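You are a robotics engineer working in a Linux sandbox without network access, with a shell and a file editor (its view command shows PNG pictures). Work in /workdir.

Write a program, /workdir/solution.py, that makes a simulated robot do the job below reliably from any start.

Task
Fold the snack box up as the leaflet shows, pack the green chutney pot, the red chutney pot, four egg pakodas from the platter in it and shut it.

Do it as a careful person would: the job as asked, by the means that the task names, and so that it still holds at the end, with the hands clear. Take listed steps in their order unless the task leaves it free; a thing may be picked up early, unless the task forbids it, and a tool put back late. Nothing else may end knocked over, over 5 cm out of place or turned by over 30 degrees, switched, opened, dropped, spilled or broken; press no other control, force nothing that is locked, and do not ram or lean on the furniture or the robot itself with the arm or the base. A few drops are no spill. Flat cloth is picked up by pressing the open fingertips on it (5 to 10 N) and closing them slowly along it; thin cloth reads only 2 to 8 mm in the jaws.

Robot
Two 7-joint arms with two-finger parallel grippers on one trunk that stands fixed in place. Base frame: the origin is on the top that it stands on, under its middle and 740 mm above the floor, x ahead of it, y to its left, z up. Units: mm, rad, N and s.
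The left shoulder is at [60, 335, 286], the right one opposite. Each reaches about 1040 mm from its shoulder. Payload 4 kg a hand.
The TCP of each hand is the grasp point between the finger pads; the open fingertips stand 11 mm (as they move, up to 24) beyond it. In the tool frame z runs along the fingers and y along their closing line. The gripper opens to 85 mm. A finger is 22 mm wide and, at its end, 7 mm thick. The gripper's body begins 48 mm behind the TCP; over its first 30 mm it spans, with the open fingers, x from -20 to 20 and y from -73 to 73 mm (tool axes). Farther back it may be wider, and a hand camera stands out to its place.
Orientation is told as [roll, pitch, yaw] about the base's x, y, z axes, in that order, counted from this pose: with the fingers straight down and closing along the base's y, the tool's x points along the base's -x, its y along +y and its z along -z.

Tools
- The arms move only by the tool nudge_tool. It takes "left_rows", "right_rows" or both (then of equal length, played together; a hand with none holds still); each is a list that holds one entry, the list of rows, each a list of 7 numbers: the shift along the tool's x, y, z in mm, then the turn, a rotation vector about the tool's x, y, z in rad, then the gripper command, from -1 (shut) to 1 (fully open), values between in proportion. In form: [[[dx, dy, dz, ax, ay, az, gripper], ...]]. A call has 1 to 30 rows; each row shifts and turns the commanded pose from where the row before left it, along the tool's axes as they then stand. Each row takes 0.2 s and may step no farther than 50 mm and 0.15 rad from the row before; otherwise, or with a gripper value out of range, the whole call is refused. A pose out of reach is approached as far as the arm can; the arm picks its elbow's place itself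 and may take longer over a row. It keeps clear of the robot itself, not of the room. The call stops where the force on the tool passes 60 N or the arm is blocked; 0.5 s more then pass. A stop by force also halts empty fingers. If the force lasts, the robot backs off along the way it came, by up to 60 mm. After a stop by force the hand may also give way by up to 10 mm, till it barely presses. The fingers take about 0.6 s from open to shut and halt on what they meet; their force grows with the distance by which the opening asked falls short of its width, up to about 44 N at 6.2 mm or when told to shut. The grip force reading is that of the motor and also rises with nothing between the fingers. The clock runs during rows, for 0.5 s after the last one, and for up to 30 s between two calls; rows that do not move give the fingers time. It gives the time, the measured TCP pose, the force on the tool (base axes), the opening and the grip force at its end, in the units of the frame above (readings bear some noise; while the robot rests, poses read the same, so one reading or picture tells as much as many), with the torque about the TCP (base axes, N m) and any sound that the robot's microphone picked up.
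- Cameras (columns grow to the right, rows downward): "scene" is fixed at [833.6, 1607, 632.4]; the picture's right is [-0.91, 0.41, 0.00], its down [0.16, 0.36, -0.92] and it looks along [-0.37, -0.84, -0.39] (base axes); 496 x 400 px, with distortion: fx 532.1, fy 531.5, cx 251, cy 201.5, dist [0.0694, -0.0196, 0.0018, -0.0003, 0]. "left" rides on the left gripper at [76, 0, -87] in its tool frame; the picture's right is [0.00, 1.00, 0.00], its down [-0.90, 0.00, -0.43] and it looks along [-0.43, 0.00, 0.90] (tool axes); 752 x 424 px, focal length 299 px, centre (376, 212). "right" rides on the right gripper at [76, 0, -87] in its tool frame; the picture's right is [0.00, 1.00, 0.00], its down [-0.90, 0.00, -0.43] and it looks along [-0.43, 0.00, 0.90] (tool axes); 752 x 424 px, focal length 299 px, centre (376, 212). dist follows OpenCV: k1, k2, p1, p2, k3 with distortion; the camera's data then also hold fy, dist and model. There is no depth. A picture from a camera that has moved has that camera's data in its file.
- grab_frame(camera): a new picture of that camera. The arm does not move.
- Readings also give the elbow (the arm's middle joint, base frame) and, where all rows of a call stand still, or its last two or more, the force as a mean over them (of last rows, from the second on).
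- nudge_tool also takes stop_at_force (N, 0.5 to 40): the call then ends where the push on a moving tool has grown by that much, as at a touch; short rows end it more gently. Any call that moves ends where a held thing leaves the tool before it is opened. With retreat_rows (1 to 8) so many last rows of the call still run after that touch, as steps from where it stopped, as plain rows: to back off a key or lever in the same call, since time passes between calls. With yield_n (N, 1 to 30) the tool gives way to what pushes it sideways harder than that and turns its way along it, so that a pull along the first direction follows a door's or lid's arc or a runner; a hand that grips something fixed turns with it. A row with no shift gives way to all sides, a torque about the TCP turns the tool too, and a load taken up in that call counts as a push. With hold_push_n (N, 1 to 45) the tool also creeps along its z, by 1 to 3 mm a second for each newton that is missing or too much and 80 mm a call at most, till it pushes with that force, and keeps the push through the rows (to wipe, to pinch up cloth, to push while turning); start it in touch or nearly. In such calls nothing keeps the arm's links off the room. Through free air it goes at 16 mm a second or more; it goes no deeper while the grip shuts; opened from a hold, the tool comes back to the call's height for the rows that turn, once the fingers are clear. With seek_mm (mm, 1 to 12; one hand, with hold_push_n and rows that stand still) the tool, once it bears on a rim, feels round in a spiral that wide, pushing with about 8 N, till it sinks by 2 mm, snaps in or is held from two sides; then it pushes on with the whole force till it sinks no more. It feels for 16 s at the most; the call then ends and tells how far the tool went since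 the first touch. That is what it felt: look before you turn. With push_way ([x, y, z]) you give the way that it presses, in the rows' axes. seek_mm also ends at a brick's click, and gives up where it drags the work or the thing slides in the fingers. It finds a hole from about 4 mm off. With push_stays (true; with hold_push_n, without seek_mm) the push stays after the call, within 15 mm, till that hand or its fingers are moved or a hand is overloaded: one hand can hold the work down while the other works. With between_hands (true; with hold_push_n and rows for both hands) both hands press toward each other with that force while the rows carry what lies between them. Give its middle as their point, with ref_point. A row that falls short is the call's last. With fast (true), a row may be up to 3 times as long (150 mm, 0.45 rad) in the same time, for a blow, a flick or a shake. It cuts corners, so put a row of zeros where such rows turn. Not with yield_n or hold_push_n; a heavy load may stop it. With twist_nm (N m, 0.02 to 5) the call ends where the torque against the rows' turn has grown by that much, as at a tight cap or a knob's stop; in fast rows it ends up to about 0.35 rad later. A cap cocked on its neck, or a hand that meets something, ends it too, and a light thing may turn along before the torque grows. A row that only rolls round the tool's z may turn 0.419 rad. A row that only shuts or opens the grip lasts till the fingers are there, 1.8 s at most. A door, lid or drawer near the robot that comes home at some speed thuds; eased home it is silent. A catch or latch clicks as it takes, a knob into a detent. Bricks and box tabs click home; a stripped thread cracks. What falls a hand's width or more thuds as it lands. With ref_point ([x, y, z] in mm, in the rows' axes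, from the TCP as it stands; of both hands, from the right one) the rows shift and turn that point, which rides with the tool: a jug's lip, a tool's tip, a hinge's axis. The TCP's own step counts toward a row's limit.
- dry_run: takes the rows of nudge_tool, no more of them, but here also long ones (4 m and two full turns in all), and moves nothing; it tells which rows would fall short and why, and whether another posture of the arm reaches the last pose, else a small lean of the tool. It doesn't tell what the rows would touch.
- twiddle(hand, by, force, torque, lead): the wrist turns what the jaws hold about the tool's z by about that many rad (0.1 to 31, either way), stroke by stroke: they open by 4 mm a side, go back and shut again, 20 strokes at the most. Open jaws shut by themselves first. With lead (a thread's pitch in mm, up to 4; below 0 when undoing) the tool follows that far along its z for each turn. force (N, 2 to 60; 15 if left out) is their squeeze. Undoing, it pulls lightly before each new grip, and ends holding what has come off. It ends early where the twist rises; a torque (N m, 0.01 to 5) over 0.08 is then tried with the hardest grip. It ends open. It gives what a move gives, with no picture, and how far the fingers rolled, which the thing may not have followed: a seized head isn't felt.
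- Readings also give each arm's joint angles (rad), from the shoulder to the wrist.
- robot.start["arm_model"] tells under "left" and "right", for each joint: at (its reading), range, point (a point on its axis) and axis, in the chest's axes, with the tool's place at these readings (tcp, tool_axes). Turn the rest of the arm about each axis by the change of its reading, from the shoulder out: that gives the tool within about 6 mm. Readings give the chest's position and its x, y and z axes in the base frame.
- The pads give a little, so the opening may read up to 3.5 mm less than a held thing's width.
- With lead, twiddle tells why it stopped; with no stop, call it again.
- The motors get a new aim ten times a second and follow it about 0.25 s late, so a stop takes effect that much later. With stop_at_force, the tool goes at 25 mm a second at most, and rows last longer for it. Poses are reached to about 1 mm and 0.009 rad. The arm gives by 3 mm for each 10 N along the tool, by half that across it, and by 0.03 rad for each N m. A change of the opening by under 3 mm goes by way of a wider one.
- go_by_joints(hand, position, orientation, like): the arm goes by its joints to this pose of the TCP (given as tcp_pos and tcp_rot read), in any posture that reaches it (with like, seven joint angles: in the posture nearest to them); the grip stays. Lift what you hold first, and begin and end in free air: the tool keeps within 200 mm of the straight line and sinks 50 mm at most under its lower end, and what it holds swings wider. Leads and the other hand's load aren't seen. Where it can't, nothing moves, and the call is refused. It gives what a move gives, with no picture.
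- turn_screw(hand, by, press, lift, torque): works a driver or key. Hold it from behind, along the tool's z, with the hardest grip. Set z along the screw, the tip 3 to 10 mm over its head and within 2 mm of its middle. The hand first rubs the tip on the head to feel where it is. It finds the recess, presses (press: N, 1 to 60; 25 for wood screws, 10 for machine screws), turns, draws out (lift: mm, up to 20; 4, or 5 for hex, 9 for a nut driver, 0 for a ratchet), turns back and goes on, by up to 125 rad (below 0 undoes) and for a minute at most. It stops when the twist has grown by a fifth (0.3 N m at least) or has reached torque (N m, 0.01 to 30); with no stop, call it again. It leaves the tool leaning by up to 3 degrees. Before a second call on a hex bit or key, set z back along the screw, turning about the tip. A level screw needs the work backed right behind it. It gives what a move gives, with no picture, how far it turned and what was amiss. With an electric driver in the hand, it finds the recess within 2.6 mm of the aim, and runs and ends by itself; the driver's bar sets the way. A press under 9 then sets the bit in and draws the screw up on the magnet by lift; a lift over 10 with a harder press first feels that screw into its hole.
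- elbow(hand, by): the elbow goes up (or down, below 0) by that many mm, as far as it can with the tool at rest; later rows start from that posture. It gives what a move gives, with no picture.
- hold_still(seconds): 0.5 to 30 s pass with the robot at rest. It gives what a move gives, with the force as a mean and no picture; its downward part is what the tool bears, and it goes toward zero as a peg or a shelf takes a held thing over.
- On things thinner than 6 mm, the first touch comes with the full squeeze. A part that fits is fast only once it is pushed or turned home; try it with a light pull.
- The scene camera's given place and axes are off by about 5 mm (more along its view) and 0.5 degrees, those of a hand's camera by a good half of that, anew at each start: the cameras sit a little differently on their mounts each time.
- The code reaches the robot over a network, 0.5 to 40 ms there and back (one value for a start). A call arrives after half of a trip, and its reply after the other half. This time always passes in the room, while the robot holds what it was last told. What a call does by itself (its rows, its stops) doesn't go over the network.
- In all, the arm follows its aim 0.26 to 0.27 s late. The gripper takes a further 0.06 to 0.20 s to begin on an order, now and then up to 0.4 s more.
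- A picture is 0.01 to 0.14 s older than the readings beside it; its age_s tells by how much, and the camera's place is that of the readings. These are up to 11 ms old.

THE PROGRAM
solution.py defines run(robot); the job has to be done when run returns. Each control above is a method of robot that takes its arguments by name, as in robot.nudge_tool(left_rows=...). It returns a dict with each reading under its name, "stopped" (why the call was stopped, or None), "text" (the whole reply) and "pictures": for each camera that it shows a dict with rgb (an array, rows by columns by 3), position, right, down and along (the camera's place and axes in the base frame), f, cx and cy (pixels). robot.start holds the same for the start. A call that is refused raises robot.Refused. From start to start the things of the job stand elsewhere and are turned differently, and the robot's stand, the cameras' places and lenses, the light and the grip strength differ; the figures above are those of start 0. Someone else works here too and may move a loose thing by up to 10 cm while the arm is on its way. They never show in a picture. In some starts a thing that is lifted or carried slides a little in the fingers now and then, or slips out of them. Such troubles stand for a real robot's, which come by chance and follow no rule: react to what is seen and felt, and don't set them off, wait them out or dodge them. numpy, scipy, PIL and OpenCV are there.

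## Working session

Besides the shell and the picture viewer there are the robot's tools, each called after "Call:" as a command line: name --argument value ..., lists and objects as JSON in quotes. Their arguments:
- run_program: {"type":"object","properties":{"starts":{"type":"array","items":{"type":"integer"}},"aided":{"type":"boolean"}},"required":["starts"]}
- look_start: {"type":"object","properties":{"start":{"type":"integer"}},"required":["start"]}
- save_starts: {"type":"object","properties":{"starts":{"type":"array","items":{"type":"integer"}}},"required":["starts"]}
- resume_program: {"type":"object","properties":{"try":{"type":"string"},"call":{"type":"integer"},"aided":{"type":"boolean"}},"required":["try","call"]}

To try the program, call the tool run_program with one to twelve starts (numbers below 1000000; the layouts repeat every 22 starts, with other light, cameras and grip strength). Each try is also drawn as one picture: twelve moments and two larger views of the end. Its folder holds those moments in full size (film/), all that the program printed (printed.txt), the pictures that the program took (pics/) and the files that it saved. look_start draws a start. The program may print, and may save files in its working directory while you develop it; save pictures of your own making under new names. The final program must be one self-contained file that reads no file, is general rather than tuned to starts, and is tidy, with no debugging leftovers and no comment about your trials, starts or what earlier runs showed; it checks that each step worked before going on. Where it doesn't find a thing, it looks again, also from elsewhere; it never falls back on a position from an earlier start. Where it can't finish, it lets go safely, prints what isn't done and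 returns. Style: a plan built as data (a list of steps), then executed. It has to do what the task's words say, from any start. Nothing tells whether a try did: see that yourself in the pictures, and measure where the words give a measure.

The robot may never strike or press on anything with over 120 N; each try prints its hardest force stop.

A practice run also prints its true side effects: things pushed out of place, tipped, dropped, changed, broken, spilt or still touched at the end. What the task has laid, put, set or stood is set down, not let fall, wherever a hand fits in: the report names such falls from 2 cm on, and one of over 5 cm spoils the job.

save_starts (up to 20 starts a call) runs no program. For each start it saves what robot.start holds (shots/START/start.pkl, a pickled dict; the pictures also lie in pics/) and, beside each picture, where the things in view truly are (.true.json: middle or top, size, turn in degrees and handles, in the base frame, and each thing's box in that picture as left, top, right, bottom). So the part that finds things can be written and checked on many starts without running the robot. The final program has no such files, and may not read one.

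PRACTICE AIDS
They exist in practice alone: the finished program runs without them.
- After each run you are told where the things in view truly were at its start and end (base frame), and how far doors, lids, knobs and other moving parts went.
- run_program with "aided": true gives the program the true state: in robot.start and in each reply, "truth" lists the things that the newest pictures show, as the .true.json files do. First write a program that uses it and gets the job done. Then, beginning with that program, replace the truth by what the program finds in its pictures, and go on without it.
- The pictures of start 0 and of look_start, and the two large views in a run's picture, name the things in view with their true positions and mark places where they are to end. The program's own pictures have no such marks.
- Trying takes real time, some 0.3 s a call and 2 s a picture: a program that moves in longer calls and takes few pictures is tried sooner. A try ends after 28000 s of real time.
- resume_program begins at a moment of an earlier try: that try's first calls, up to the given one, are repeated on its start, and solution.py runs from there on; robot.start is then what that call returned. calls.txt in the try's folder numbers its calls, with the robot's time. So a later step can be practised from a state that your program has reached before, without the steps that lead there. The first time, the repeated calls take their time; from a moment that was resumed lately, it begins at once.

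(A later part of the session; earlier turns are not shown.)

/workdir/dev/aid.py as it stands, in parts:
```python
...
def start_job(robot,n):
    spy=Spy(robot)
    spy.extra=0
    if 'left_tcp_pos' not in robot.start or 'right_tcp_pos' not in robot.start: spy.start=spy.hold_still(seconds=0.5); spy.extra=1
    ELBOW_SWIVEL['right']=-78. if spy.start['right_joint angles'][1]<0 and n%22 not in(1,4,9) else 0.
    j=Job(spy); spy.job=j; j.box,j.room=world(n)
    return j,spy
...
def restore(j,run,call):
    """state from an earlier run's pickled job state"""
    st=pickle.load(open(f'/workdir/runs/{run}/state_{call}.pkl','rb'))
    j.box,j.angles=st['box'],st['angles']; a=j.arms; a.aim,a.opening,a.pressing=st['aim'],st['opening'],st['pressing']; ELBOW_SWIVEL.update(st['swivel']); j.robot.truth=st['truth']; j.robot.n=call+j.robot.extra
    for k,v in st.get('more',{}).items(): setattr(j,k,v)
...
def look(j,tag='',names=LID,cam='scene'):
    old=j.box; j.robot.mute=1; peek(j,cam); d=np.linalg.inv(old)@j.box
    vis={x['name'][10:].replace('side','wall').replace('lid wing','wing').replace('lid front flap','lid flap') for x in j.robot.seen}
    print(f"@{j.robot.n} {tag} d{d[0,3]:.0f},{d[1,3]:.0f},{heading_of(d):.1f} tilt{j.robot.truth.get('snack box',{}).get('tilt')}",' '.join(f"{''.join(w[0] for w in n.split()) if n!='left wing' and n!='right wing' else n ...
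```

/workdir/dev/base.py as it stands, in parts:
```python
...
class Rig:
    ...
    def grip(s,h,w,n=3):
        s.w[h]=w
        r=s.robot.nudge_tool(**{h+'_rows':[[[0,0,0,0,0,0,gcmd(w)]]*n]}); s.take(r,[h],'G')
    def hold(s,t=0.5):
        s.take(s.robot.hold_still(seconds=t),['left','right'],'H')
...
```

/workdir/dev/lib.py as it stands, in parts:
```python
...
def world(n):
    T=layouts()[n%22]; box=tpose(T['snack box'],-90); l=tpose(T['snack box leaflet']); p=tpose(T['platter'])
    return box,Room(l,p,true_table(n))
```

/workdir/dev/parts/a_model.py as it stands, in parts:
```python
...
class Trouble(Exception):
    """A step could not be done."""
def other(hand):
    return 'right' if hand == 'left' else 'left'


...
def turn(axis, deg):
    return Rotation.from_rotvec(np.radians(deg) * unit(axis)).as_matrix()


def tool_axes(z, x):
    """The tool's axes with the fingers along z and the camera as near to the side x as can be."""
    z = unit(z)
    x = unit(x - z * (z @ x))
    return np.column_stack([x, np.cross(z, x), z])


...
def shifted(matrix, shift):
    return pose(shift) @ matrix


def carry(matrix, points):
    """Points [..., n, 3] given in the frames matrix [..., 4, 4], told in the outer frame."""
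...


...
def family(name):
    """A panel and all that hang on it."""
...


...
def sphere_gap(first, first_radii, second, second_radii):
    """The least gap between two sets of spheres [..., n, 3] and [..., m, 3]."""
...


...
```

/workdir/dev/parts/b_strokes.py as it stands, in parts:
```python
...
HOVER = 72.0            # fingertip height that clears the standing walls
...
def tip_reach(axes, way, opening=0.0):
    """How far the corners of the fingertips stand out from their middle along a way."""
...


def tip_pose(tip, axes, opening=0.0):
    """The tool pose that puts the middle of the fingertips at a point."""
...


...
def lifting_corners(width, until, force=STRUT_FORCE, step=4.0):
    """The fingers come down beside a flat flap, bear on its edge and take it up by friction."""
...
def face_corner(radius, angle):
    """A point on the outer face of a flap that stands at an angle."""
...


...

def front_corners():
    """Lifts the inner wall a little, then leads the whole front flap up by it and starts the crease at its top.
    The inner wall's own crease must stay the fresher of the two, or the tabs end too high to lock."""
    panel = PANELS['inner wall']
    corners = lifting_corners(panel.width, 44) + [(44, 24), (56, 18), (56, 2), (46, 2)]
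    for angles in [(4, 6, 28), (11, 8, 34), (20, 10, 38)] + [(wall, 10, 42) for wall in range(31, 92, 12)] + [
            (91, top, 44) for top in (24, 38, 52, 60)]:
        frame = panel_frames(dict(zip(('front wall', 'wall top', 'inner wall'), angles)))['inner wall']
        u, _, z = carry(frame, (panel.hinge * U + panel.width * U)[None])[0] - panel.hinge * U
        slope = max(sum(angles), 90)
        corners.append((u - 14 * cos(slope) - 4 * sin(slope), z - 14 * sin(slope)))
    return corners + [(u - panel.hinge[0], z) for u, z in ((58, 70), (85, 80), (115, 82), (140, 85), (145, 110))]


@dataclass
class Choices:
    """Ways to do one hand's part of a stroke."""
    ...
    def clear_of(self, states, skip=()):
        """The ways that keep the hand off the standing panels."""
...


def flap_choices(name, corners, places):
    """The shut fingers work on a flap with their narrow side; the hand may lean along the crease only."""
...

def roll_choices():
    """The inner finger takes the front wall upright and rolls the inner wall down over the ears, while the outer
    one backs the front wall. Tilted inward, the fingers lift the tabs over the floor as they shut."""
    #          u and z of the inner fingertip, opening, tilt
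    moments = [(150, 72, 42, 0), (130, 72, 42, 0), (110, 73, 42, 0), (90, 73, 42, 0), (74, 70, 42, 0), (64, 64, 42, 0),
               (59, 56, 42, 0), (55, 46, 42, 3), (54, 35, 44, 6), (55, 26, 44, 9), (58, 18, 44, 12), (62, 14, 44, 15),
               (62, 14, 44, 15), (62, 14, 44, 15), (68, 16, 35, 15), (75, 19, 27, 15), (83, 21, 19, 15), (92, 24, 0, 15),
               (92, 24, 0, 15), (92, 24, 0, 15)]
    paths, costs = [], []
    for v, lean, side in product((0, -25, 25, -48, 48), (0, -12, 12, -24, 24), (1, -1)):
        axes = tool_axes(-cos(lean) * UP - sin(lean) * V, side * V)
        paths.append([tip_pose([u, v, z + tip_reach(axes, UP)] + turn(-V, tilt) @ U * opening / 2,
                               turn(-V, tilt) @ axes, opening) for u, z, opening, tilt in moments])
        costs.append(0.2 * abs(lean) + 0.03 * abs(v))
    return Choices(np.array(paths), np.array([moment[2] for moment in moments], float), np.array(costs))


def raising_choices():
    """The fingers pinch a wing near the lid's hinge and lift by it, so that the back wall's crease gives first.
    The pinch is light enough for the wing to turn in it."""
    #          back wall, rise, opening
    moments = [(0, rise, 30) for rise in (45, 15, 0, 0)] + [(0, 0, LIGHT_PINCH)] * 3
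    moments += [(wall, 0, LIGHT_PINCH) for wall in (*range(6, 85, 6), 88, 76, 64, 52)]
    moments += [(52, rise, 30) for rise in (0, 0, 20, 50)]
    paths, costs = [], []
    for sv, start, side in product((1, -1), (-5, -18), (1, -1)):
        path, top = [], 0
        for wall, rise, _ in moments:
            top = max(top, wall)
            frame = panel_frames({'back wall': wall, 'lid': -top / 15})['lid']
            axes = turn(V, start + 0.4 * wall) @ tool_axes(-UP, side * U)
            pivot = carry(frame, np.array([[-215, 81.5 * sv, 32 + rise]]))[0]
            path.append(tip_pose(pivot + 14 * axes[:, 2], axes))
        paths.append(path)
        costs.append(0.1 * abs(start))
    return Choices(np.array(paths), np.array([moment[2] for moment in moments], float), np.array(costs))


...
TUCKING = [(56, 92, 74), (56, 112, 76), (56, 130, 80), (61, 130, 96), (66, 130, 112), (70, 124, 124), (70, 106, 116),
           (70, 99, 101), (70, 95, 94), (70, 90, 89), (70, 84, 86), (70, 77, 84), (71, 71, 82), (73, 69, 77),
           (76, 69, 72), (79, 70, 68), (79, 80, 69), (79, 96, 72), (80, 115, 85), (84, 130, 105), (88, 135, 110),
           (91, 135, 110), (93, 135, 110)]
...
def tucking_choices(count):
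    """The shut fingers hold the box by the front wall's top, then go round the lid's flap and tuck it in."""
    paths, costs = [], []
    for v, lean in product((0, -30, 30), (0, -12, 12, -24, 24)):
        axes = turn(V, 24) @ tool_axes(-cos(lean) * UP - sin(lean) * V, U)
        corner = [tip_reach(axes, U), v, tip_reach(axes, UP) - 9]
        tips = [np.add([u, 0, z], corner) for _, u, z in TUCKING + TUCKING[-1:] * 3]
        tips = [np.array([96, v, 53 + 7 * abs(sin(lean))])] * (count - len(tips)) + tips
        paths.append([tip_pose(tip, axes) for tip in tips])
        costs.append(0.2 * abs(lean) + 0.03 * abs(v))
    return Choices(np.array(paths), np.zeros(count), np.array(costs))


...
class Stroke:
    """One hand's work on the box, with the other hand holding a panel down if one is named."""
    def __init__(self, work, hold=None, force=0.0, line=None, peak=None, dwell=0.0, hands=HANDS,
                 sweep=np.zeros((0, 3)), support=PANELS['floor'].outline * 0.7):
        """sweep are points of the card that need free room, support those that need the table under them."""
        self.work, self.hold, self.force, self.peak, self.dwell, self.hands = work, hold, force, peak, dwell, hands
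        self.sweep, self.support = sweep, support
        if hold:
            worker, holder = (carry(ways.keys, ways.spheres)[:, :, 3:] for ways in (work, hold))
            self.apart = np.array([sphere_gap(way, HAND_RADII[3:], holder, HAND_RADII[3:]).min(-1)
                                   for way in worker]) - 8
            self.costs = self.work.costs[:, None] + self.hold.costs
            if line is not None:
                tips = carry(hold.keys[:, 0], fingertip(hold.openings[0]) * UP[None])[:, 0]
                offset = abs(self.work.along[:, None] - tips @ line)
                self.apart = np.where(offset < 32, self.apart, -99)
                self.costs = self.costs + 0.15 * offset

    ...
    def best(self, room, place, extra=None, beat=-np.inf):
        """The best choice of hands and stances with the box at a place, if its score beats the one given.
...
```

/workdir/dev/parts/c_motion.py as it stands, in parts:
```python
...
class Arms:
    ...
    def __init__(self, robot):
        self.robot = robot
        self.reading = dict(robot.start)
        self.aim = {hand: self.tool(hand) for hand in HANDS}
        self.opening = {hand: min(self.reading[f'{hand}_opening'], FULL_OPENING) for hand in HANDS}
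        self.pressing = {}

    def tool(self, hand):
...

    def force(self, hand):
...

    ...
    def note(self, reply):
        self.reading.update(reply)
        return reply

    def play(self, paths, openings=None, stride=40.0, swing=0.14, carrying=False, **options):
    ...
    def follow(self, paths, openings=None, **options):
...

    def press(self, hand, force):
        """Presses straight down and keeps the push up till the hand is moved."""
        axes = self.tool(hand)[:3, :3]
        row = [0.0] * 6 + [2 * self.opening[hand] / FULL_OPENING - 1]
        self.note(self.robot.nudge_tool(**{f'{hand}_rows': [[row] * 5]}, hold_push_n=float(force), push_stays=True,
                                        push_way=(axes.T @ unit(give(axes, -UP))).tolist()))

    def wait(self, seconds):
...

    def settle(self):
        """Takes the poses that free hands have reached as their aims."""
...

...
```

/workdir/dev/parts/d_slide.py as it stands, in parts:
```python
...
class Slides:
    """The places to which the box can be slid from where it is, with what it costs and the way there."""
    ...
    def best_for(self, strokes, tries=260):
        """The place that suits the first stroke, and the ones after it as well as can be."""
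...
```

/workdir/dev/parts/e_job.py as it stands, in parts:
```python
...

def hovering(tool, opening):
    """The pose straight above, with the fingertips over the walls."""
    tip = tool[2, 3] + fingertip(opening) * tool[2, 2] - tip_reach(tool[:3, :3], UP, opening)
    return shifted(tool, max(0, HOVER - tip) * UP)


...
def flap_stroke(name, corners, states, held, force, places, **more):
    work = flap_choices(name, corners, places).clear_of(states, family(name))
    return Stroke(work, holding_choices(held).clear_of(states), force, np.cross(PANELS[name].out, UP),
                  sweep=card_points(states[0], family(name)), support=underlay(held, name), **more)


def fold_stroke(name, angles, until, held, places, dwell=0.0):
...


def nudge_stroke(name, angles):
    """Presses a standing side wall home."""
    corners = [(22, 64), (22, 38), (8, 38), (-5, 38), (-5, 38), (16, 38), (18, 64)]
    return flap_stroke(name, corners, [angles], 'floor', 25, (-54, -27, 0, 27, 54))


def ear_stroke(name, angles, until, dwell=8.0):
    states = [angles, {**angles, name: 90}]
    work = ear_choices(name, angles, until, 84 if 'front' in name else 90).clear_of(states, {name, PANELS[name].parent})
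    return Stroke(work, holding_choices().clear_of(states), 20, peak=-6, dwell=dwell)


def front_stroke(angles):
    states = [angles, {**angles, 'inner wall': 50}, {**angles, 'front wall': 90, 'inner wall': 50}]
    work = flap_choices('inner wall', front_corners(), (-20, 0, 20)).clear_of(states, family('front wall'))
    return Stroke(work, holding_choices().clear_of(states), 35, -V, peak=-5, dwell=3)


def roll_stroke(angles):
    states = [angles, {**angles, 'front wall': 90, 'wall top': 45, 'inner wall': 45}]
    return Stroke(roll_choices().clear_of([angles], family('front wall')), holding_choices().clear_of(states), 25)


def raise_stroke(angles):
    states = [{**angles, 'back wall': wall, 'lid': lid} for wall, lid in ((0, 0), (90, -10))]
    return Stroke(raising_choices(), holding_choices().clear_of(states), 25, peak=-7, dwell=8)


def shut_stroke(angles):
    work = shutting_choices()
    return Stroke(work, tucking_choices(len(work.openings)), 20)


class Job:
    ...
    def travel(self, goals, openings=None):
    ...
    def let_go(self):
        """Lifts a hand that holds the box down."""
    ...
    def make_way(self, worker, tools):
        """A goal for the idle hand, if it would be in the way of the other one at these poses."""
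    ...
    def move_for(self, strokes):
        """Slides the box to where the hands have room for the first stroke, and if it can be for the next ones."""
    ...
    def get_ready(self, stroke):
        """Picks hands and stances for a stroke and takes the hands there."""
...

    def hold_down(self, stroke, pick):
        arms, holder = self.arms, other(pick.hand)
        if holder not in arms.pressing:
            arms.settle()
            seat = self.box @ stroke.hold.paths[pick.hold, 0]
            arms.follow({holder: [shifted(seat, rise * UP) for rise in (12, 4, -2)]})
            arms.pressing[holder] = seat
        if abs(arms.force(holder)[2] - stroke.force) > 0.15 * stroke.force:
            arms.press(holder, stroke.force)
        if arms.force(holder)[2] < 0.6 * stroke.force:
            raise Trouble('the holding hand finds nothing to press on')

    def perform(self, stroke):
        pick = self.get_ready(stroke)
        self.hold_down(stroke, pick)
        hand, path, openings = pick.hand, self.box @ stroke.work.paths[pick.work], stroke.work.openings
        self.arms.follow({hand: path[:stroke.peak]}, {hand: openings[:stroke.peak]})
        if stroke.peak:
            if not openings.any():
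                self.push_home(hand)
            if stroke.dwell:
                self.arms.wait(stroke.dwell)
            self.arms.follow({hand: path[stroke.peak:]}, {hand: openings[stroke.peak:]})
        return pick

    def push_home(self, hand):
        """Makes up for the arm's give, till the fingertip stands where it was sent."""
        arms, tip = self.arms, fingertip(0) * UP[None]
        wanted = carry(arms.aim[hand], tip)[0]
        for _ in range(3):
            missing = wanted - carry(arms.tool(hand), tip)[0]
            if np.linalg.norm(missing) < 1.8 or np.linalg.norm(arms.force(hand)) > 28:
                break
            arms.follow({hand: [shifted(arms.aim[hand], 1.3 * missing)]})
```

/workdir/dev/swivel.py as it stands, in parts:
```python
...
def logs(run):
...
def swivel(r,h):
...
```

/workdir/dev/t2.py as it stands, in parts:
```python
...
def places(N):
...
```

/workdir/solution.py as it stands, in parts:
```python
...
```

Call:
resume_program --try "057_start8" --call 88 --aided true

```text
start 8: the program ran to its end; ended at 249 s after 19 calls; force stops 0; side effects: wj box is still touched; wj box inner is still touched; picture: runs/058_start8/film.png
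truly, at the start (base frame, mm): snack box middle [266.0, 394.0, 2.0], turned 112.0 degrees; green chutney pot middle [663.0, 569.0, 26.0], turned -129.0 degrees; snack box inside top [264.0, 394.0, 3.0], turned 112.0 degrees; red chutney pot middle [614.0, 508.0, 26.0], turned -129.0 degrees; egg pakoda middle [490.0, 610.0, 25.0], turned 121.0 degrees; egg pakoda middle [598.0, 622.0, 25.0], turned -169.0 degrees; egg pakoda middle [540.0, 670.0, 25.0], turned 51.0 degrees; egg pakoda middle [549.0, 562.0, 25.0], turned -99.0 degrees; snack box right front ear middle [334.0, 542.0, 2.0], turned to -0.0 degrees (shut 90.0, open 0.0); platter middle [578.0, 588.0, 6.0], turned -129.0 degrees; snack box inner wall middle [431.0, 459.0, 2.0], turned to -0.0 degrees (shut 90.0, open 0.0); snack box wall top middle [403.0, 449.0, 2.0], turned to -0.0 degrees (shut 90.0, open 0.0); snack box front wall middle [376.0, 438.0, 2.0], turned to -0.0 degrees (shut 90.0, open 0.0); snack box right side middle [224.0, 499.0, 2.0], turned to 0.0 degrees (shut 90.0, open 0.0); snack box left front ear middle [416.0, 332.0, 2.0], turned to -0.0 degrees (shut 90.0, open 0.0); snack box leaflet middle [442.0, 99.0, 133.0], turned -145.0 degrees
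truly, at the end (base frame, mm): snack box middle [235.0, 351.0, 1.0], turned 22.0 degrees; green chutney pot middle [663.0, 569.0, 26.0], turned -129.0 degrees; snack box inside top [235.0, 352.0, 3.0], turned 22.0 degrees; red chutney pot middle [614.0, 508.0, 26.0], turned -129.0 degrees; egg pakoda middle [490.0, 610.0, 25.0], turned 121.0 degrees; egg pakoda middle [598.0, 622.0, 25.0], turned -169.0 degrees; egg pakoda middle [540.0, 670.0, 25.0], turned 51.0 degrees; egg pakoda middle [549.0, 562.0, 25.0], turned -99.0 degrees; snack box inner wall middle [282.0, 233.0, 43.0], turned to 17.9 degrees (shut 90.0, open 0.0); snack box front wall middle [279.0, 241.0, 8.0], turned to 14.2 degrees (shut 90.0, open 0.0); snack box wall top middle [288.0, 219.0, 18.0], turned to 92.2 degrees (shut 90.0, open 0.0); snack box back wall middle [192.0, 461.0, 2.0], turned to 0.4 degrees (shut 90.0, open 0.0); snack box right front ear middle [322.0, 287.0, 28.0], turned to 84.6 degrees (shut 90.0, open 0.0); snack box left front ear middle [216.0, 245.0, 28.0], turned to 83.9 degrees (shut 90.0, open 0.0); snack box right side middle [315.0, 382.0, 28.0], turned to 91.0 degrees (shut 90.0, open 0.0); snack box left side middle [155.0, 319.0, 28.0], turned to 90.8 degrees (shut 90.0, open 0.0)
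truly, parts that move: snack box right front ear turns from 90 (shut) to 0 (open) degrees: -0 at the start, -0 to 87.6 on the way, 84.6 at the end; snack box inner wall turns from 90 (shut) to 0 (open) degrees: -0 at the start, -0 to 24.9 on the way, 17.9 at the end; snack box wall top turns from 90 (shut) to 0 (open) degrees: -0 at the start, -0 to 116.1 on the way, 92.2 at the end; snack box front wall turns from 90 (shut) to 0 (open) degrees: -0 at the start, -0 to 44.2 on the way, 14.2 at the end; snack box right side turns from 90 (shut) to 0 (open) degrees: 0 at the start, 0 to 91.6 on the way, 91 at the end; snack box left front ear turns from 90 (shut) to 0 (open) degrees: -0 at the start, -0 to 87.6 on the way, 83.9 at the end; snack box left side turns from 90 (shut) to 0 (open) degrees: 87.3 at the start, 86 to 91.6 on the way, 90.8 at the end; snack box back wall turns from 90 (shut) to 0 (open) degrees: 0.2 at the start, 0 to 0.9 on the way, 0.4 at the end
Pick(score=np.float64(10.872796907096383), room=np.float64(18.642208500557246), hand='right', work=np.int64(0), hold=np.int64(23))
@92 ready d-2,0,-0.4 tilt0 fw=29 wt=33 iw=14 lw=87 rw=90 lfe=81
#93 t238 | L -52,-0,8 F3,0,25 w51 de13 | R 132,1,72 F0,1,1 w42 de159 
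@94 3 d0,0,0.1 tilt0 fw=30 wt=34 iw=14 lw=87 rw=90 lfe=81 rfe=85
#95 t239 | L -52,-0,8 F3,-1,24 w51 de13 | R 97,-0,70 F1,0,2 w42 de142 
@96 5 d0,-0,-0.0 tilt0 fw=44 wt=52 iw=19 lw=86 rw=89 lfe=83 rfe=86
#97 t240 | L -52,-0,8 F3,-0,25 w51 de13 | R 77,0,49 F4,-4,17 w46 de99 
@98 9 d-0,0,0.1 tilt0 fw=43 wt=94 iw=25 lw=91 rw=91 lfe=88 rfe=88
#99 t242 | L -52,-0,8 F2,-1,25 w51 de13 | R 88,1,37 F11,-6,27 w48 de62 
@100 14 d-0,-0,-0.0 tilt0 fw=27 wt=109 iw=15 lw=91 rw=91 lfe=87 rfe=87
#101 t243 | L -54,0,8 F0,0,24 w51 de10 | R 98,2,40 F12,-7,27 w22 de70 
@102 17 d-1,1,0.3 tilt0 fw=25 wt=115 iw=10 lw=92 rw=92 lfe=88 rfe=88
#103 t245 | L -52,-0,7 F-1,-0,28 w51 de11 | R 102,1,40 F17,-7,28 w17 de71 
@104 20 d-0,0,-0.2 tilt0 fw=24 wt=116 iw=9 lw=92 rw=92 lfe=88 rfe=88
#105 t247 | L -52,-0,7 F-0,1,28 w51 de11 | R 111,1,41 F1,-1,1 w30 de65  right hand out of reach, approached as far as the arm can: row 1 (row 1: the arm can't take that pose from this posture; short by 0.0 mm and
#106 t248 | L -52,-0,7 F-1,0,29 w51 de11 | R 111,1,41 F-0,-1,2 w30 de67 
@107 opened d-0,0,0.1 tilt0 fw=14 wt=92 iw=18 lw=91 rw=91 lfe=84 rfe=85
```

```bash
cd /workdir; for r in 037 038; do echo == $r; tail -n +3 runs/${r}_start8/solution.py | grep -v "peek2\|pk=" | cut -c1-250; cut -c1-150 runs/${r}_start8/printed.txt | tail -16; done; python - <<'E'
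import sys; sys.argv=['x','999']
exec(open('/workdir/dev/swivel.py').read())
for r in logs('036_start8'):
    print(round(r['clock']),np.round(r['left_ft_force']),round(r['left_opening']),r['left_finger_force'],np.round(r['left_tcp_pos']))
E
```

```text
== 037
    j,spy=start_job(robot,8); restore(j,'036_start8',79); a=j.arms; spy.mute=1; spy.quiet=0
        pk(j,cam); print(spy.n,tag,end=''); brief(j)
    stepwise(j,roll_stroke(j.angles),[11,13,17])
#80 t211 | L 170,-0,74 F-0,-0,0 w40 de24 | R -24,-23,5 F-2,1,36 w53 de12 
#81 t212 | R -25,-22,5 F-1,-1,27 w52 de10 
#82 t215 | L 78,-1,28 F3,-0,8 w31 de6 | R -25,-22,5 F-2,-1,27 w52 de10 
83 upto 11    fw=90.5 wt=97.2 iw=48.2 lw=90.2 rw=87.3 lfe=91.1 rfe=90.9
#84 t216 | L 83,-0,27 F5,1,-6 w20 de7 | R -25,-23,5 F-1,-1,27 w52 de9 
85 upto 13    fw=89.7 wt=96.0 iw=63.1 lw=90.2 rw=87.3 lfe=89.6 rfe=89.6
#86 t218 | L 85,-2,31 F-2,-1,-9 w18 de11 | R -24,-23,6 F-1,-0,27 w53 de9 
87 upto 17    fw=88.8 wt=87.8 iw=76.0 lw=90.2 rw=87.3 lfe=89.6 rfe=89.6
#88 t219 | L 85,-1,28 F-3,1,3 w18 de15 | R -24,-22,5 F-1,0,26 w52 de11 
89 upto 20    fw=88.8 wt=87.1 iw=77.0 lw=90.2 rw=87.3 lfe=89.6 rfe=89.6
#90 t221 | L 85,-0,29 F-1,1,2 w30 de15 | R -24,-22,5 F-1,0,26 w52 de11 
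#91 t222 | L 85,-0,29 F-2,1,0 w31 de13 | R -24,-22,5 F-1,-1,26 w52 de11 
92 opened    fw=87.9 wt=82.6 iw=68.8 lw=90.2 rw=87.3 lfe=89.5 rfe=89.5
== 038
    j,spy=start_job(robot,8); restore(j,'036_start8',79); a=j.arms; spy.mute=1; spy.quiet=0
        pk(j,cam); print(spy.n,tag,end=''); brief(j)
    stepwise(j,roll_stroke(j.angles),[11,14])
#80 t211 | L 171,-0,76 F-0,-0,1 w42 de5 | R -24,-23,5 F-2,1,36 w53 de12 
#81 t212 | R -25,-22,6 F-1,-1,27 w52 de6 
#82 t215 | L 77,-3,31 F3,-2,8 w45 de89 | R -25,-22,6 F-2,-1,28 w52 de6 
83 upto 11    fw=90.5 wt=98.1 iw=48.5 lw=90.2 rw=90.2 lfe=90.9 rfe=91.0
#84 t217 | L 83,-0,35 F-0,5,25 w28 de63 | R -25,-23,6 F-1,1,27 w52 de6 
85 upto 14    fw=90.5 wt=97.5 iw=60.1 lw=90.2 rw=90.2 lfe=90.0 rfe=90.0
#86 t219 | L 85,-0,35 F-3,7,28 w21 de55 | R -25,-23,6 F-0,-1,27 w52 de6 
87 upto 18    fw=90.5 wt=84.7 iw=78.0 lw=90.2 rw=90.2 lfe=91.5 rfe=91.7
#88 t220 | L 83,-1,36 F-2,-0,-0 w30 de45 | R -25,-23,6 F-1,1,27 w52 de6  left hand out of reach, approached as far as the arm can: row 1 (row 1: the a
#89 t222 | L 83,-1,36 F-3,-1,0 w30 de47 | R -25,-23,6 F-1,-0,27 w52 de6 
90 opened    fw=87.3 wt=73.4 iw=76.8 lw=90.1 rw=90.2 lfe=89.5 rfe=89.5
196 [-0. -0.  0.] 0 34.4 [474. 468.  95.]
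198 [-0. -0.  0.] 0 34.7 [474. 468.  96.]
203 [-0.  0.  0.] 0 34.5 [473. 468.  25.]
204 [3. 1. 2.] 0 33.0 [434. 452.  80.]
206 [ 1. -1.  3.] 0 33.9 [336. 410. 109.]
207 [-4.  0. 13.] 0 33.0 [328. 407.  79.]
209 [ 1. -1.  0.] 0 34.6 [416. 444. 134.]
211 [-0. -0.  0.] 40 0.0 [420. 465.  96.]
212 [-0. -0. -2.] 40 0.0 [420. 465.  96.]
214 [2. 1. 1.] 40 0.0 [351. 435.  95.]
215 [ 1. -2.  4.] 41 0.3 [334. 428.  68.]
217 [1. 1. 7.] 23 3.3 [339. 431.  53.]
218 [-2. -1. 17.] 18 40.5 [342. 432.  53.]
221 [-3. -1.  1.] 30 1.3 [341. 431.  53.]
223 [-1. -1.  1.] 30 1.4 [341. 431.  53.]
```

```bash
cd /workdir; for r in 029 030 031 032 033 034 035; do echo == $r $(grep -o "restore([^)]*)" runs/${r}_start8/solution.py); grep -a "wt=\|wall top\|click" runs/${r}_start8/printed.txt | sed -e 's/lw=.*//' -e 's/moved.*tilt//' | cut -c1-130| tail -9; done
```

```text
== 029 restore(j,'027_start8',100)
>> down #106  0 {'inner wall': 121, 'wall top': 54, 'right wall': 88} [17s]
>>  #118  10 {'inner wall': 95, 'wall top': 32, 'front wall': 82, 'back wall': 3} [44s]
{'right front ear': 88.9, 'inner wall': 95.3, 'wall top': 31.9, 'front wall': 82.5, 'left back ear': -43.2, 'right wall': 88.0, 'l
== 030 restore(j,'028_start8',111)
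    fw=88.8 wt=33.6 iw=87.1 
    fw=89.3 wt=37.8 iw=102.5 
    fw=89.4 wt=41.4 iw=116.2 
    fw=90.4 wt=50.4 iw=122.2 
    fw=90.6 wt=56.4 iw=122.8 
    fw=90.3 wt=60.8 iw=117.1 
    fw=90.0 wt=69.2 iw=109.2 
    fw=89.9 wt=69.5 iw=108.9 
    fw=90.3 wt=71.0 iw=109.2 
== 031 restore(j,'028_start8',111)
    fw=51.8 wt=30.5 iw=82.4 
    fw=51.0 wt=30.5 iw=82.4 
    fw=89.5 wt=38.1 iw=103.2 
    fw=90.6 wt=46.4 iw=125.9 
    fw=90.6 wt=54.5 iw=124.4 
    fw=90.5 wt=50.8 iw=123.3 
    fw=90.3 wt=55.9 iw=119.7 
    fw=90.5 wt=58.8 iw=120.6 
    fw=90.5 wt=59.9 iw=119.6 
== 032 restore(j,'031_start8',129)
    fw=90.6 wt=56.9 iw=122.4 
    fw=90.5 wt=57.9 iw=121.5 
    fw=90.5 wt=58.3 iw=121.1 
    fw=90.5 wt=58.6 iw=120.8 
    fw=90.5 wt=48.6 iw=123.7 
    fw=90.6 wt=55.9 iw=123.3 
    fw=89.5 wt=47.5 iw=116.0 
== 033 restore(j,'031_start8',117)
    fw=89.6 wt=69.8 iw=106.0 
    fw=90.0 wt=69.6 iw=110.5 
    fw=90.0 wt=69.1 iw=110.9 
    fw=89.6 wt=61.0 iw=110.8 
    fw=90.4 wt=61.1 iw=118.5 
    fw=88.0 wt=47.9 iw=106.8 
== 034 restore(j,'027_start8',67)
73 upto 21    fw=-0.0 wt=-0.0 iw=20.7 
75 upto 26    fw=-0.0 wt=-0.0 iw=20.7 
77 upto 30    fw=-0.0 wt=-0.0 iw=20.7 
79 upto 35    fw=-0.0 wt=-0.0 iw=20.7 
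83 upto 5    fw=-0.0 wt=-0.0 iw=20.7 
85 upto 9    fw=-0.0 wt=-0.0 iw=20.7 
87 upto 13    fw=-0.0 wt=-0.0 iw=20.7 
89 upto 18    fw=-0.0 wt=-0.0 iw=20.7 
92 opened    fw=-0.0 wt=-0.0 iw=20.6 
== 035 restore(j,'027_start8',67)
73 upto 22    fw=-0.0 wt=0.1 iw=28.8 
75 upto 27    fw=-0.0 wt=0.1 iw=28.8 
77 upto 30    fw=-0.0 wt=0.1 iw=28.8 
79 upto 35    fw=-0.0 wt=0.1 iw=28.7 
83 upto 5    fw=-0.0 wt=0.1 iw=28.7 
85 upto 9    fw=-0.0 wt=0.1 iw=28.7 
87 upto 13    fw=-0.0 wt=0.1 iw=28.7 
89 upto 18    fw=-0.0 wt=0.1 iw=28.7 
92 opened    fw=-0.0 wt=0.1 iw=28.7 
```

```bash
cd /workdir; python - <<'E'
import sys; sys.argv=['x','999']
exec(open('/workdir/dev/swivel.py').read())
for r in logs('039_start8'):
    if 'click' in r['text']: print({k:v for k,v in r.items() if k not in('text','truth')}); print(r['text'][-300:])
E
tail -n +2 runs/028_start8/solution.py | cut -c1-260 | head -24; tail -n +2 runs/033_start8/solution.py | cut -c1-260 | head -20
```

```text
{'stopped': None, 'clock': 278.3, 'left_tcp_pos': [349.4, 417.3, 49.0], 'left_tcp_rot': [-0.005, -0.003, -1.176], 'left_ft_force': [1.9, 0.6, -0.4], 'left_mean force': [2.42, 1.09, 0.19], 'left_wrist_torque': [-0.09, 0.08, 0.18], 'left_opening': 10.0, 'left_finger_force': 10.5, 'left_joint angles': [0.098, 0.538, 0.534, 2.325, -0.675, 0.438, -0.963], 'left_elbow': [276.6, 314.5, 645.2], 'right_tcp_pos': [379.3, 343.5, 82.1], 'right_tcp_rot': [-0.028, -0.599, 1.981], 'right_ft_force': [-7.4, 0.6, 35.2], 'right_mean force': [-6.06, 0.71, 35.86], 'right_wrist_torque': [0.14, 0.22, 0.02], 'right_opening': 0.0, 'right_finger_force': 32.9, 'right_joint angles': [-1.834, -1.306, -1.927, 1.023, -1.761, 1.445, -1.447], 'right_elbow': [153.5, 67.4, 388.8], "left joints allow a turn about the tool's z of": [5.934, -2.618], 'chest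 position': [-0.1, -0.2, 285.9], 'chest axes': [[1.0, 0.0, 0.0004], [0.0, 1.0, 0.0004], [-0.0004, -0.0004, 1.0]], 'heard': 'click, click'}
joint angles: [-1.834, -1.306, -1.927, 1.023, -1.761, 1.445, -1.447]
right_elbow: [153.5, 67.4, 388.8]
left joints allow a turn about the tool's z of: [5.934, -2.618]
chest position: [-0.1, -0.2, 285.9]
chest axes: [[1.0, 0.0, 0.0004], [0.0, 1.0, 0.0004], [-0.0004, -0.0004, 1.0]]
heard: click, click
def run(robot):
    j,spy=start_job(robot,8); restore(j,'027_start8',100); a=j.arms
    for k in range(4):
        a.follow({'left':[shifted(a.aim['left'],-2*UP),shifted(a.aim['left'],-4*UP)]}); peek(j,'scene','down')
    a.follow({'left':[a.aim['left']]*3},{'left':30}); a.follow({'left':[shifted(a.tool('left'),60*UP)]}); peek(j,'left'); print(j.angles)
def run(robot):
    j,spy=start_job(robot,8); restore(j,'031_start8',117); a=j.arms; spy.mute=1
    f,p=j.roll_front(); peek(j,'scene'); brief(j)
    a.follow({f:[a.aim[f]]*3},{f:0}); peek(j,'scene'); brief(j)
    a.press(p,44); peek(j,'scene'); brief(j)
    a.follow({f:[a.aim[f]]*3},{f:13}); a.wait(0.5); peek(j,'scene'); brief(j)
    a.follow({f:[a.aim[f]]*3},{f:0}); peek(j,'scene'); brief(j)
    j.let_go()
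    a.follow({f:[a.aim[f]]*3},{f:30}); a.wait(0.5); peek(j,'scene'); brief(j)
```

```bash
cd /workdir; python - <<'E'
import re
p='dev/parts/b_strokes.py'; s=open(p).read()
a=s.index("def front_corners():"); b=s.index("@dataclass\nclass Choices")
s=s[:a]+'''def front_corners():
    """Lifts the front wall by the edge that the folded inner wall makes, and pushes it home against the ears."""
    corners = [(96, 40), (96, 4), (68, 1)] + lifting_corners(59.5, 48, 14)[3:]
    corners += [(59.5 * cos(angle) - 4, height * 41) for angle, height in ((58, 0.82), (68, 0.86), (79, 0.93))]
    corners += [face_corner(40, angle) for angle in (90, 96, 102, 102, 102, 85, 65, 45)]
    return corners + [(52, 26), (58, 40), (62, HOVER)]


'''+s[b:]
a=s.index("def roll_choices():"); b=s.index("def raising_choices")
s=s[:a]+'''#          u and z of the outer fingertip, opening, tilt
ROLLING = [(150, 72, 56, 30), (150, 50, 56, 30), (150, 34, 56, 30), (135, 34, 56, 30), (120, 37, 53, 30),
           (105, 40, 49, 30), (93, 42, 45, 30), (92, 42, 41, 22), (92, 42, 38, 14), (92, 41, 35, 6), (92, 38, 32, 0),
           (92, 34, 28, 0), (92, 30, 24, 0), (92, 27, 20, 0), (92, 25, 16, 0), (93, 24, 12, 0), (93, 24, 12, 0)]


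def roll_choices():
    """The outer finger takes the front wall upright and backs it; the inner one rolls the inner wall down."""
    paths, costs = [], []
    for v, lean, side in product((0, -22, 22, -44, 44), (0, -12, 12, -24, 24), (1, -1)):
        axes = tool_axes(-cos(lean) * UP - sin(lean) * V, side * V)
        paths.append([tip_pose([u, v, z] - turn(V, tilt) @ U * opening / 2, turn(V, tilt) @ axes, opening)
                      for u, z, opening, tilt in ROLLING])
        costs.append(0.2 * abs(lean) + 0.03 * abs(v))
    return Choices(np.array(paths), np.array([moment[2] for moment in ROLLING], float), np.array(costs))


def locking_choices():
    """The shut fingers hold the floor while the inner wall is rolled, then press on the wall's top."""
    paths, costs = [], []
    for u, v, lean, side in product((-10, -45), (-64, -42, 42, 64), (0, -12, 12, -22, 22, -32, 32), (1, -1)):
        axes = tool_axes(-cos(lean) * UP - sin(lean) * V, side * V)
        tips = [(u, 0.5 * v, CARD)] * (len(ROLLING) - 1) + [(87, v, 60)]
        paths.append([tip_pose(tip + tip_reach(axes, UP) * UP, axes) for tip in tips])
        costs.append(0.2 * abs(lean))
    return Choices(np.array(paths), np.zeros(len(ROLLING)), np.array(costs))


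'''+s[b:]
s=s.replace("""carry(ways.keys, ways.spheres)[:, :, 3:] for ways in (work, hold))
            self.apart = np.array([sphere_gap(way, HAND_RADII[3:], holder, HAND_RADII[3:]).min(-1)
                                   for way in worker]) - 8""","""carry(ways.keys, ways.spheres) for ways in (work, hold))
            self.apart = np.array([sphere_gap(way, HAND_RADII, holder, HAND_RADII).min(-1) for way in worker]) - 8""")
s=s.replace("tips = [np.add([u, 0, z], corner) for","tips = [np.add([u, 0, z - 4], corner) for")
open(p,'w').write(s)
p='dev/parts/e_job.py'; s=open(p).read()
a=s.index("def nudge_stroke"); b=s.index("def ear_stroke"); s=s[:a]+s[b:]
a=s.index("def front_stroke"); b=s.index("def raise_stroke")
s=s[:a]+'''def front_stroke(angles):
    states = [angles, {**angles, 'front wall': 90}]
    return flap_stroke('front wall', front_corners(), states, 'floor', 35, (-40, -20, 0, 20, 40), peak=-6, dwell=8)


def lock_stroke(angles):
    front = family('front wall') | {'left front ear', 'right front ear'}
    return Stroke(roll_choices().clear_of([angles], front), locking_choices().clear_of([angles], front), 25)


'''+s[b:]
s=s.replace('''    def hold_down(self, stroke, pick):
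        arms, holder = self.arms, other(pick.hand)
        if holder not in arms.pressing:
            arms.settle()
            seat = self.box @ stroke.hold.paths[pick.hold, 0]
            arms.follow({holder: [shifted(seat, rise * UP) for rise in (12, 4, -2)]})
            arms.pressing[holder] = seat
        if abs(arms.force(holder)[2] - stroke.force) > 0.15 * stroke.force:
            arms.press(holder, stroke.force)
        if arms.force(holder)[2] < 0.6 * stroke.force:
            raise Trouble('the holding hand finds nothing to press on')
''','''    def hold_down(self, hand, seat, force):
        arms = self.arms
        if hand not in arms.pressing:
            arms.settle()
            arms.follow({hand: [shifted(seat, rise * UP) for rise in (12, 4, -2)]})
            arms.pressing[hand] = seat
        if abs(arms.force(hand)[2] - force) > 0.15 * force:
            arms.press(hand, force)
        if arms.force(hand)[2] < 0.6 * force:
            raise Trouble('the holding hand finds nothing to press on')

    def begin(self, stroke):
        """Takes the hands to a stroke and holds the box down; gives the working hand and both hands' paths."""
        pick = self.get_ready(stroke)
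        holds = self.box @ stroke.hold.paths[pick.hold]
        self.hold_down(other(pick.hand), holds[0], stroke.force)
        return pick.hand, self.box @ stroke.work.paths[pick.work], holds
''')
s=s.replace('''        pick = self.get_ready(stroke)
        self.hold_down(stroke, pick)
        hand, path, openings = pick.hand, self.box @ stroke.work.paths[pick.work], stroke.work.openings
''','''        (hand, path, _), openings = self.begin(stroke), stroke.work.openings
''')
s=s.replace('''            self.arms.follow({hand: path[stroke.peak:]}, {hand: openings[stroke.peak:]})
        return pick
''','''            self.arms.follow({hand: path[stroke.peak:]}, {hand: openings[stroke.peak:]})

    def lock(self, stroke):
        """Rolls the inner wall down and presses on it, while the fingers sweep its tabs to their slots."""
        arms = self.arms
        fork, path, holds = self.begin(stroke)
        presser = other(fork)
        arms.heard.clear()
        arms.follow({fork: path}, {fork: stroke.work.openings})
        self.let_go()
        self.travel({presser: shifted(holds[-1], 22 * UP)})
        self.hold_down(presser, holds[-1], 37)
        for opening in (7.5, 13, 6.5, 13, 5, 15, 0):
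            if arms.heard.count('click') < 2:
                arms.grip(fork, opening)
        arms.grip(fork, 34)
        self.let_go()
        arms.follow({fork: [shifted(path[-1], rise * UP) for rise in (20, 56)]})
        if arms.heard.count('click') < 2:
            raise Trouble('the tabs have not clicked')

    def shut(self, stroke):
        arms = self.arms
        pusher, path, tucks = self.begin(stroke)
        tucker, handover = other(pusher), len(path) - len(TUCKING) - 3
        arms.follow({pusher: path[:handover]})
        del arms.pressing[tucker]
        arms.settle()
        arms.follow({tucker: [shifted(arms.tool(tucker), 24 * UP)]})
        arms.settle()
        arms.follow({pusher: path[handover:-3], tucker: tucks[handover:-3]}, stride=12)
        arms.wait(stroke.dwell)
        arms.follow({pusher: path[-3:]})
''')
s=s.replace("tucking_choices(len(work.openings)), 20)","tucking_choices(len(work.openings)), 20, dwell=8)")
open(p,'w').write(s)
p='dev/parts/c_motion.py'; s=open(p).read()
s=s.replace("        self.pressing = {}\n","        self.pressing, self.heard = {}, []\n")
s=s.replace("        self.reading.update(reply)\n","        self.reading.update(reply)\n        self.heard += re.findall(r'\\w+', reply.get('heard') or '')\n")
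s=s.replace('''    def press(self, hand, force):''','''    def grip(self, hand, opening):
        self.follow({hand: [self.aim[hand]] * 4}, {hand: opening})

    def press(self, hand, force):''')
open(p,'w').write(s)
E
cat > solution.py <<'E'
exec(open('/workdir/dev/aid.py').read())
FRONT=('front wall','wall top','inner wall','left wall','right wall','left front ear','right front ear')
def run(robot):
    j,spy=start_job(robot,8); restore(j,'027_start8',67); a=j.arms; spy.quiet=1
    A=dict(j.angles); B={**A,'inner wall':80}; C={**B,'front wall':52,'wall top':30}
    S=[fold_stroke('inner wall',A,160,'floor',(-40,-20,0,20,40)),front_stroke(B),lock_stroke(C)]
    for i,st in enumerate(S):
        p=st.best(j.room,j.box); print(p)
        if p is None or p.room<3:
            j.move_for(S[i:]); j.travel(j.make_way('right',j.arms.tool('left')[None])) if 0 else 0; look(j,'moved',FRONT); look(j,'moved',FRONT,'left')
        if i==2: spy.quiet=0
        (j.lock if i==2 else j.perform)(st); look(j,'done',FRONT)
E
cat > /tmp/t.py <<'E'
exec(open('/workdir/dev/aid.py').read())
st=pickle.load(open('/workdir/runs/027_start8/state_67.pkl','rb')); ELBOW_SWIVEL.update(st['swivel'])
box,room=world(8); A=st['angles']; B={**A,'inner wall':80}; C={**B,'front wall':52,'wall top':30}
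t=time.time(); S=[fold_stroke('inner wall',A,160,'floor',(-40,-20,0,20,40)),front_stroke(B),lock_stroke(C)]; print(time.time()-t)
for s in S: print(s.best(room,st['box']),s.apart.shape,s.apart.max())
sl=Slides(room,st['box'],C,26); node=sl.best_for(S[2:]); print(sl.coords[node],S[2].best(room,sl.places[node]))
E
python /tmp/t.py
```

```text
0.8599660396575928
Pick(score=np.float64(19.75), room=np.float64(22.0), hand='left', work=np.int64(28), hold=np.int64(246)) (70, 460) 159.02586051903998
Pick(score=np.float64(19.75), room=np.float64(22.0), hand='left', work=np.int64(0), hold=np.int64(93)) (10, 180) 116.64623183480259
Pick(score=np.float64(16.939999999999998), room=np.float64(22.0), hand='left', work=np.int64(20), hold=np.int64(55)) (50, 96) 89.67963361434985
[306.6 295.6  22.8] Pick(score=np.float64(18.939999999999998), room=np.float64(22.0), hand='left', work=np.int64(24), hold=np.int64(49))
```

```bash
cd /workdir; python - <<'E'
p='dev/parts/e_job.py'; s=open(p).read()
s=s.replace("work = flap_choices(name, corners, places).clear_of(states, family(name))","work = flap_choices(name, corners, places).clear_of(states, family(name) | FRONT_EARS)")
s=s.replace("front = family('front wall') | {'left front ear', 'right front ear'}","front = family('front wall') | FRONT_EARS")
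s=s.replace("def hovering(tool","FRONT_EARS = {'left front ear', 'right front ear'}\n\n\ndef hovering(tool")
open(p,'w').write(s)
E
python /tmp/t.py
```

```text
1.0624322891235352
Pick(score=np.float64(19.75), room=np.float64(22.0), hand='left', work=np.int64(28), hold=np.int64(246)) (70, 460) 159.02586051903998
Pick(score=np.float64(19.75), room=np.float64(22.0), hand='left', work=np.int64(28), hold=np.int64(94)) (70, 180) 125.45376536059766
Pick(score=np.float64(16.939999999999998), room=np.float64(22.0), hand='left', work=np.int64(20), hold=np.int64(55)) (50, 96) 89.67963361434985
[306.6 295.6  22.8] Pick(score=np.float64(18.939999999999998), room=np.float64(22.0), hand='left', work=np.int64(24), hold=np.int64(49))
```

Call:
resume_program --try "027_start8" --call 67 --aided true

```text
start 8: the program ran to its end; ended at 260 s after 37 calls; force stops 0; side effects: none; picture: runs/059_start8/film.png
truly, at the start (base frame, mm): snack box middle [266.0, 394.0, 2.0], turned 112.0 degrees; green chutney pot middle [663.0, 569.0, 26.0], turned -129.0 degrees; snack box inside top [264.0, 394.0, 3.0], turned 112.0 degrees; red chutney pot middle [614.0, 508.0, 26.0], turned -129.0 degrees; egg pakoda middle [490.0, 610.0, 25.0], turned 121.0 degrees; egg pakoda middle [598.0, 622.0, 25.0], turned -169.0 degrees; egg pakoda middle [540.0, 670.0, 25.0], turned 51.0 degrees; egg pakoda middle [549.0, 562.0, 25.0], turned -99.0 degrees; snack box right front ear middle [334.0, 542.0, 2.0], turned to -0.0 degrees (shut 90.0, open 0.0); platter middle [578.0, 588.0, 6.0], turned -129.0 degrees; snack box inner wall middle [431.0, 459.0, 2.0], turned to -0.0 degrees (shut 90.0, open 0.0); snack box wall top middle [403.0, 449.0, 2.0], turned to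 -0.0 degrees (shut 90.0, open 0.0); snack box front wall middle [376.0, 438.0, 2.0], turned to -0.0 degrees (shut 90.0, open 0.0); snack box right side middle [224.0, 499.0, 2.0], turned to 0.0 degrees (shut 90.0, open 0.0); snack box left front ear middle [416.0, 332.0, 2.0], turned to -0.0 degrees (shut 90.0, open 0.0); snack box leaflet middle [442.0, 99.0, 133.0], turned -145.0 degrees
truly, at the end (base frame, mm): snack box middle [261.0, 385.0, 2.0], turned 113.0 degrees; green chutney pot middle [663.0, 569.0, 26.0], turned -129.0 degrees; snack box inside top [259.0, 384.0, 3.0], turned 113.0 degrees; red chutney pot middle [614.0, 508.0, 26.0], turned -129.0 degrees; egg pakoda middle [490.0, 610.0, 25.0], turned 121.0 degrees; egg pakoda middle [598.0, 622.0, 25.0], turned -169.0 degrees; egg pakoda middle [540.0, 670.0, 25.0], turned 51.0 degrees; egg pakoda middle [549.0, 562.0, 25.0], turned -99.0 degrees; snack box wall top middle [342.0, 420.0, 55.0], turned to 89.4 degrees (shut 90.0, open 0.0); snack box left front ear middle [365.0, 367.0, 28.0], turned to 89.6 degrees (shut 90.0, open 0.0); snack box right front ear middle [319.0, 473.0, 28.0], turned to 89.6 degrees (shut 90.0, open 0.0); snack box inner wall middle [339.0, 418.0, 28.0], turned to 89.8 degrees (shut 90.0, open 0.0); snack box front wall middle [345.0, 421.0, 28.0], turned to 89.5 degrees (shut 90.0, open 0.0); snack box left side middle [295.0, 305.0, 28.0], turned to 89.3 degrees (shut 90.0, open 0.0); snack box right side middle [227.0, 465.0, 28.0], turned to 89.3 degrees (shut 90.0, open 0.0); snack box left back ear middle [202.0, 243.0, 28.0], turned to -43.6 degrees (shut 90.0, open 0.0)
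truly, parts that move: snack box right front ear turns from 90 (shut) to 0 (open) degrees: -0 at the start, -78.9 to 142.6 on the way, 89.6 at the end; snack box inner wall turns from 90 (shut) to 0 (open) degrees: -0 at the start, -0 to 151.7 on the way, 89.8 at the end; snack box wall top turns from 90 (shut) to 0 (open) degrees: -0 at the start, -0 to 90.6 on the way, 89.4 at the end; snack box front wall turns from 90 (shut) to 0 (open) degrees: -0 at the start, -0 to 93.5 on the way, 89.5 at the end; snack box right side turns from 90 (shut) to 0 (open) degrees: 0 at the start, 0 to 161.6 on the way, 89.3 at the end; snack box left front ear turns from 90 (shut) to 0 (open) degrees: -0 at the start, -76.2 to 137.6 on the way, 89.6 at the end; snack box left side turns from 90 (shut) to 0 (open) degrees: -0 at the start, -0 to 160.2 on the way, 89.3 at the end; snack box left back ear turns from 90 (shut) to 0 (open) degrees: 0 at the start, -76.1 to 0 on the way, -43.6 at the end
Pick(score=np.float64(19.75), room=np.float64(22.0), hand='left', work=np.int64(28), hold=np.int64(246))
@75 done d-1,-0,0.1 tilt0 fw=0 wt=2 iw=81 lw=89 rw=89 lfe=80 rfe=81
Pick(score=np.float64(19.75), room=np.float64(22.0), hand='left', work=np.int64(28), hold=np.int64(93))
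@82 done d-7,1,0.2 tilt0 fw=54 wt=2 iw=81 lw=84 rw=84 lfe=83 rfe=84
Pick(score=np.float64(16.939999999999998), room=np.float64(22.0), hand='left', work=np.int64(20), hold=np.int64(7))
#83 t230 | R -24,-24,8 F-0,-0,0 w65 de10 stopped in row 2 (right hand): the held thing left the tool; the commanded pose is now the measured 
#84 t231 | R -16,-26,84 F0,-0,-0 w50 de10 
#85 t232 | L 126,22,89 F0,1,-0 w56 de73 | R -9,-31,76 F0,-1,-0 w0 de13 
#86 t234 | R -11,-32,7 F-2,0,4 w0 de12 
#87 t235 | R -11,-32,7 F-4,1,25 w0 de12 
#88 t240 | L 82,22,32 F-8,-1,25 w22 de53 | R -11,-32,7 F-4,1,25 w0 de12 
#89 t242 | R -9,-37,64 F1,0,0 w0 de11 
#90 t242 | R -10,-32,84 F-0,-0,1 w0 de12 
#91 t244 | R 85,-62,86 F0,-0,0 w0 de8 
#92 t245 | R 88,-64,64 F0,-0,3 w0 de9 
#93 t248 | R 88,-64,62 F-4,4,29 w0 de10 
#94 t249 | L 87,22,25 F1,0,2 w12 de49 | R 87,-64,62 F-5,2,35 w0 de10 
#95 t250 | L 87,22,24 F1,-1,-0 w13 de49 | R 88,-65,62 F-4,5,36 w0 de10 
#96 t252 | L 88,22,24 F2,-2,-0 w11 de49 | R 88,-65,62 F-4,4,36 w0 de10 
#97 t253 | L 87,22,25 F0,0,-1 w13 de50 | R 89,-65,62 F-3,4,37 w0 de10 
#98 t255 | L 88,22,25 F4,-0,-1 w10 de50 | R 88,-65,62 F-5,3,36 w0 de10 
#99 t256 | L 87,22,25 F0,-1,-1 w14 de49 | R 89,-65,60 F-3,6,35 w0 de8  heard: click, click
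#100 t258 | L 87,22,26 F0,-0,1 w34 de49 | R 89,-66,60 F-2,5,36 w0 de8 
#101 t259 | R 87,-70,61 F2,2,10 w0 de6 
#102 t259 | R 86,-68,74 F1,-1,-1 w0 de8 
#103 t260 | L 88,21,81 F0,-0,0 w34 de57 
@104 done d-1,-9,0.2 tilt0 fw=90 wt=89 iw=90 lw=89 rw=89 lfe=90 rfe=90
```

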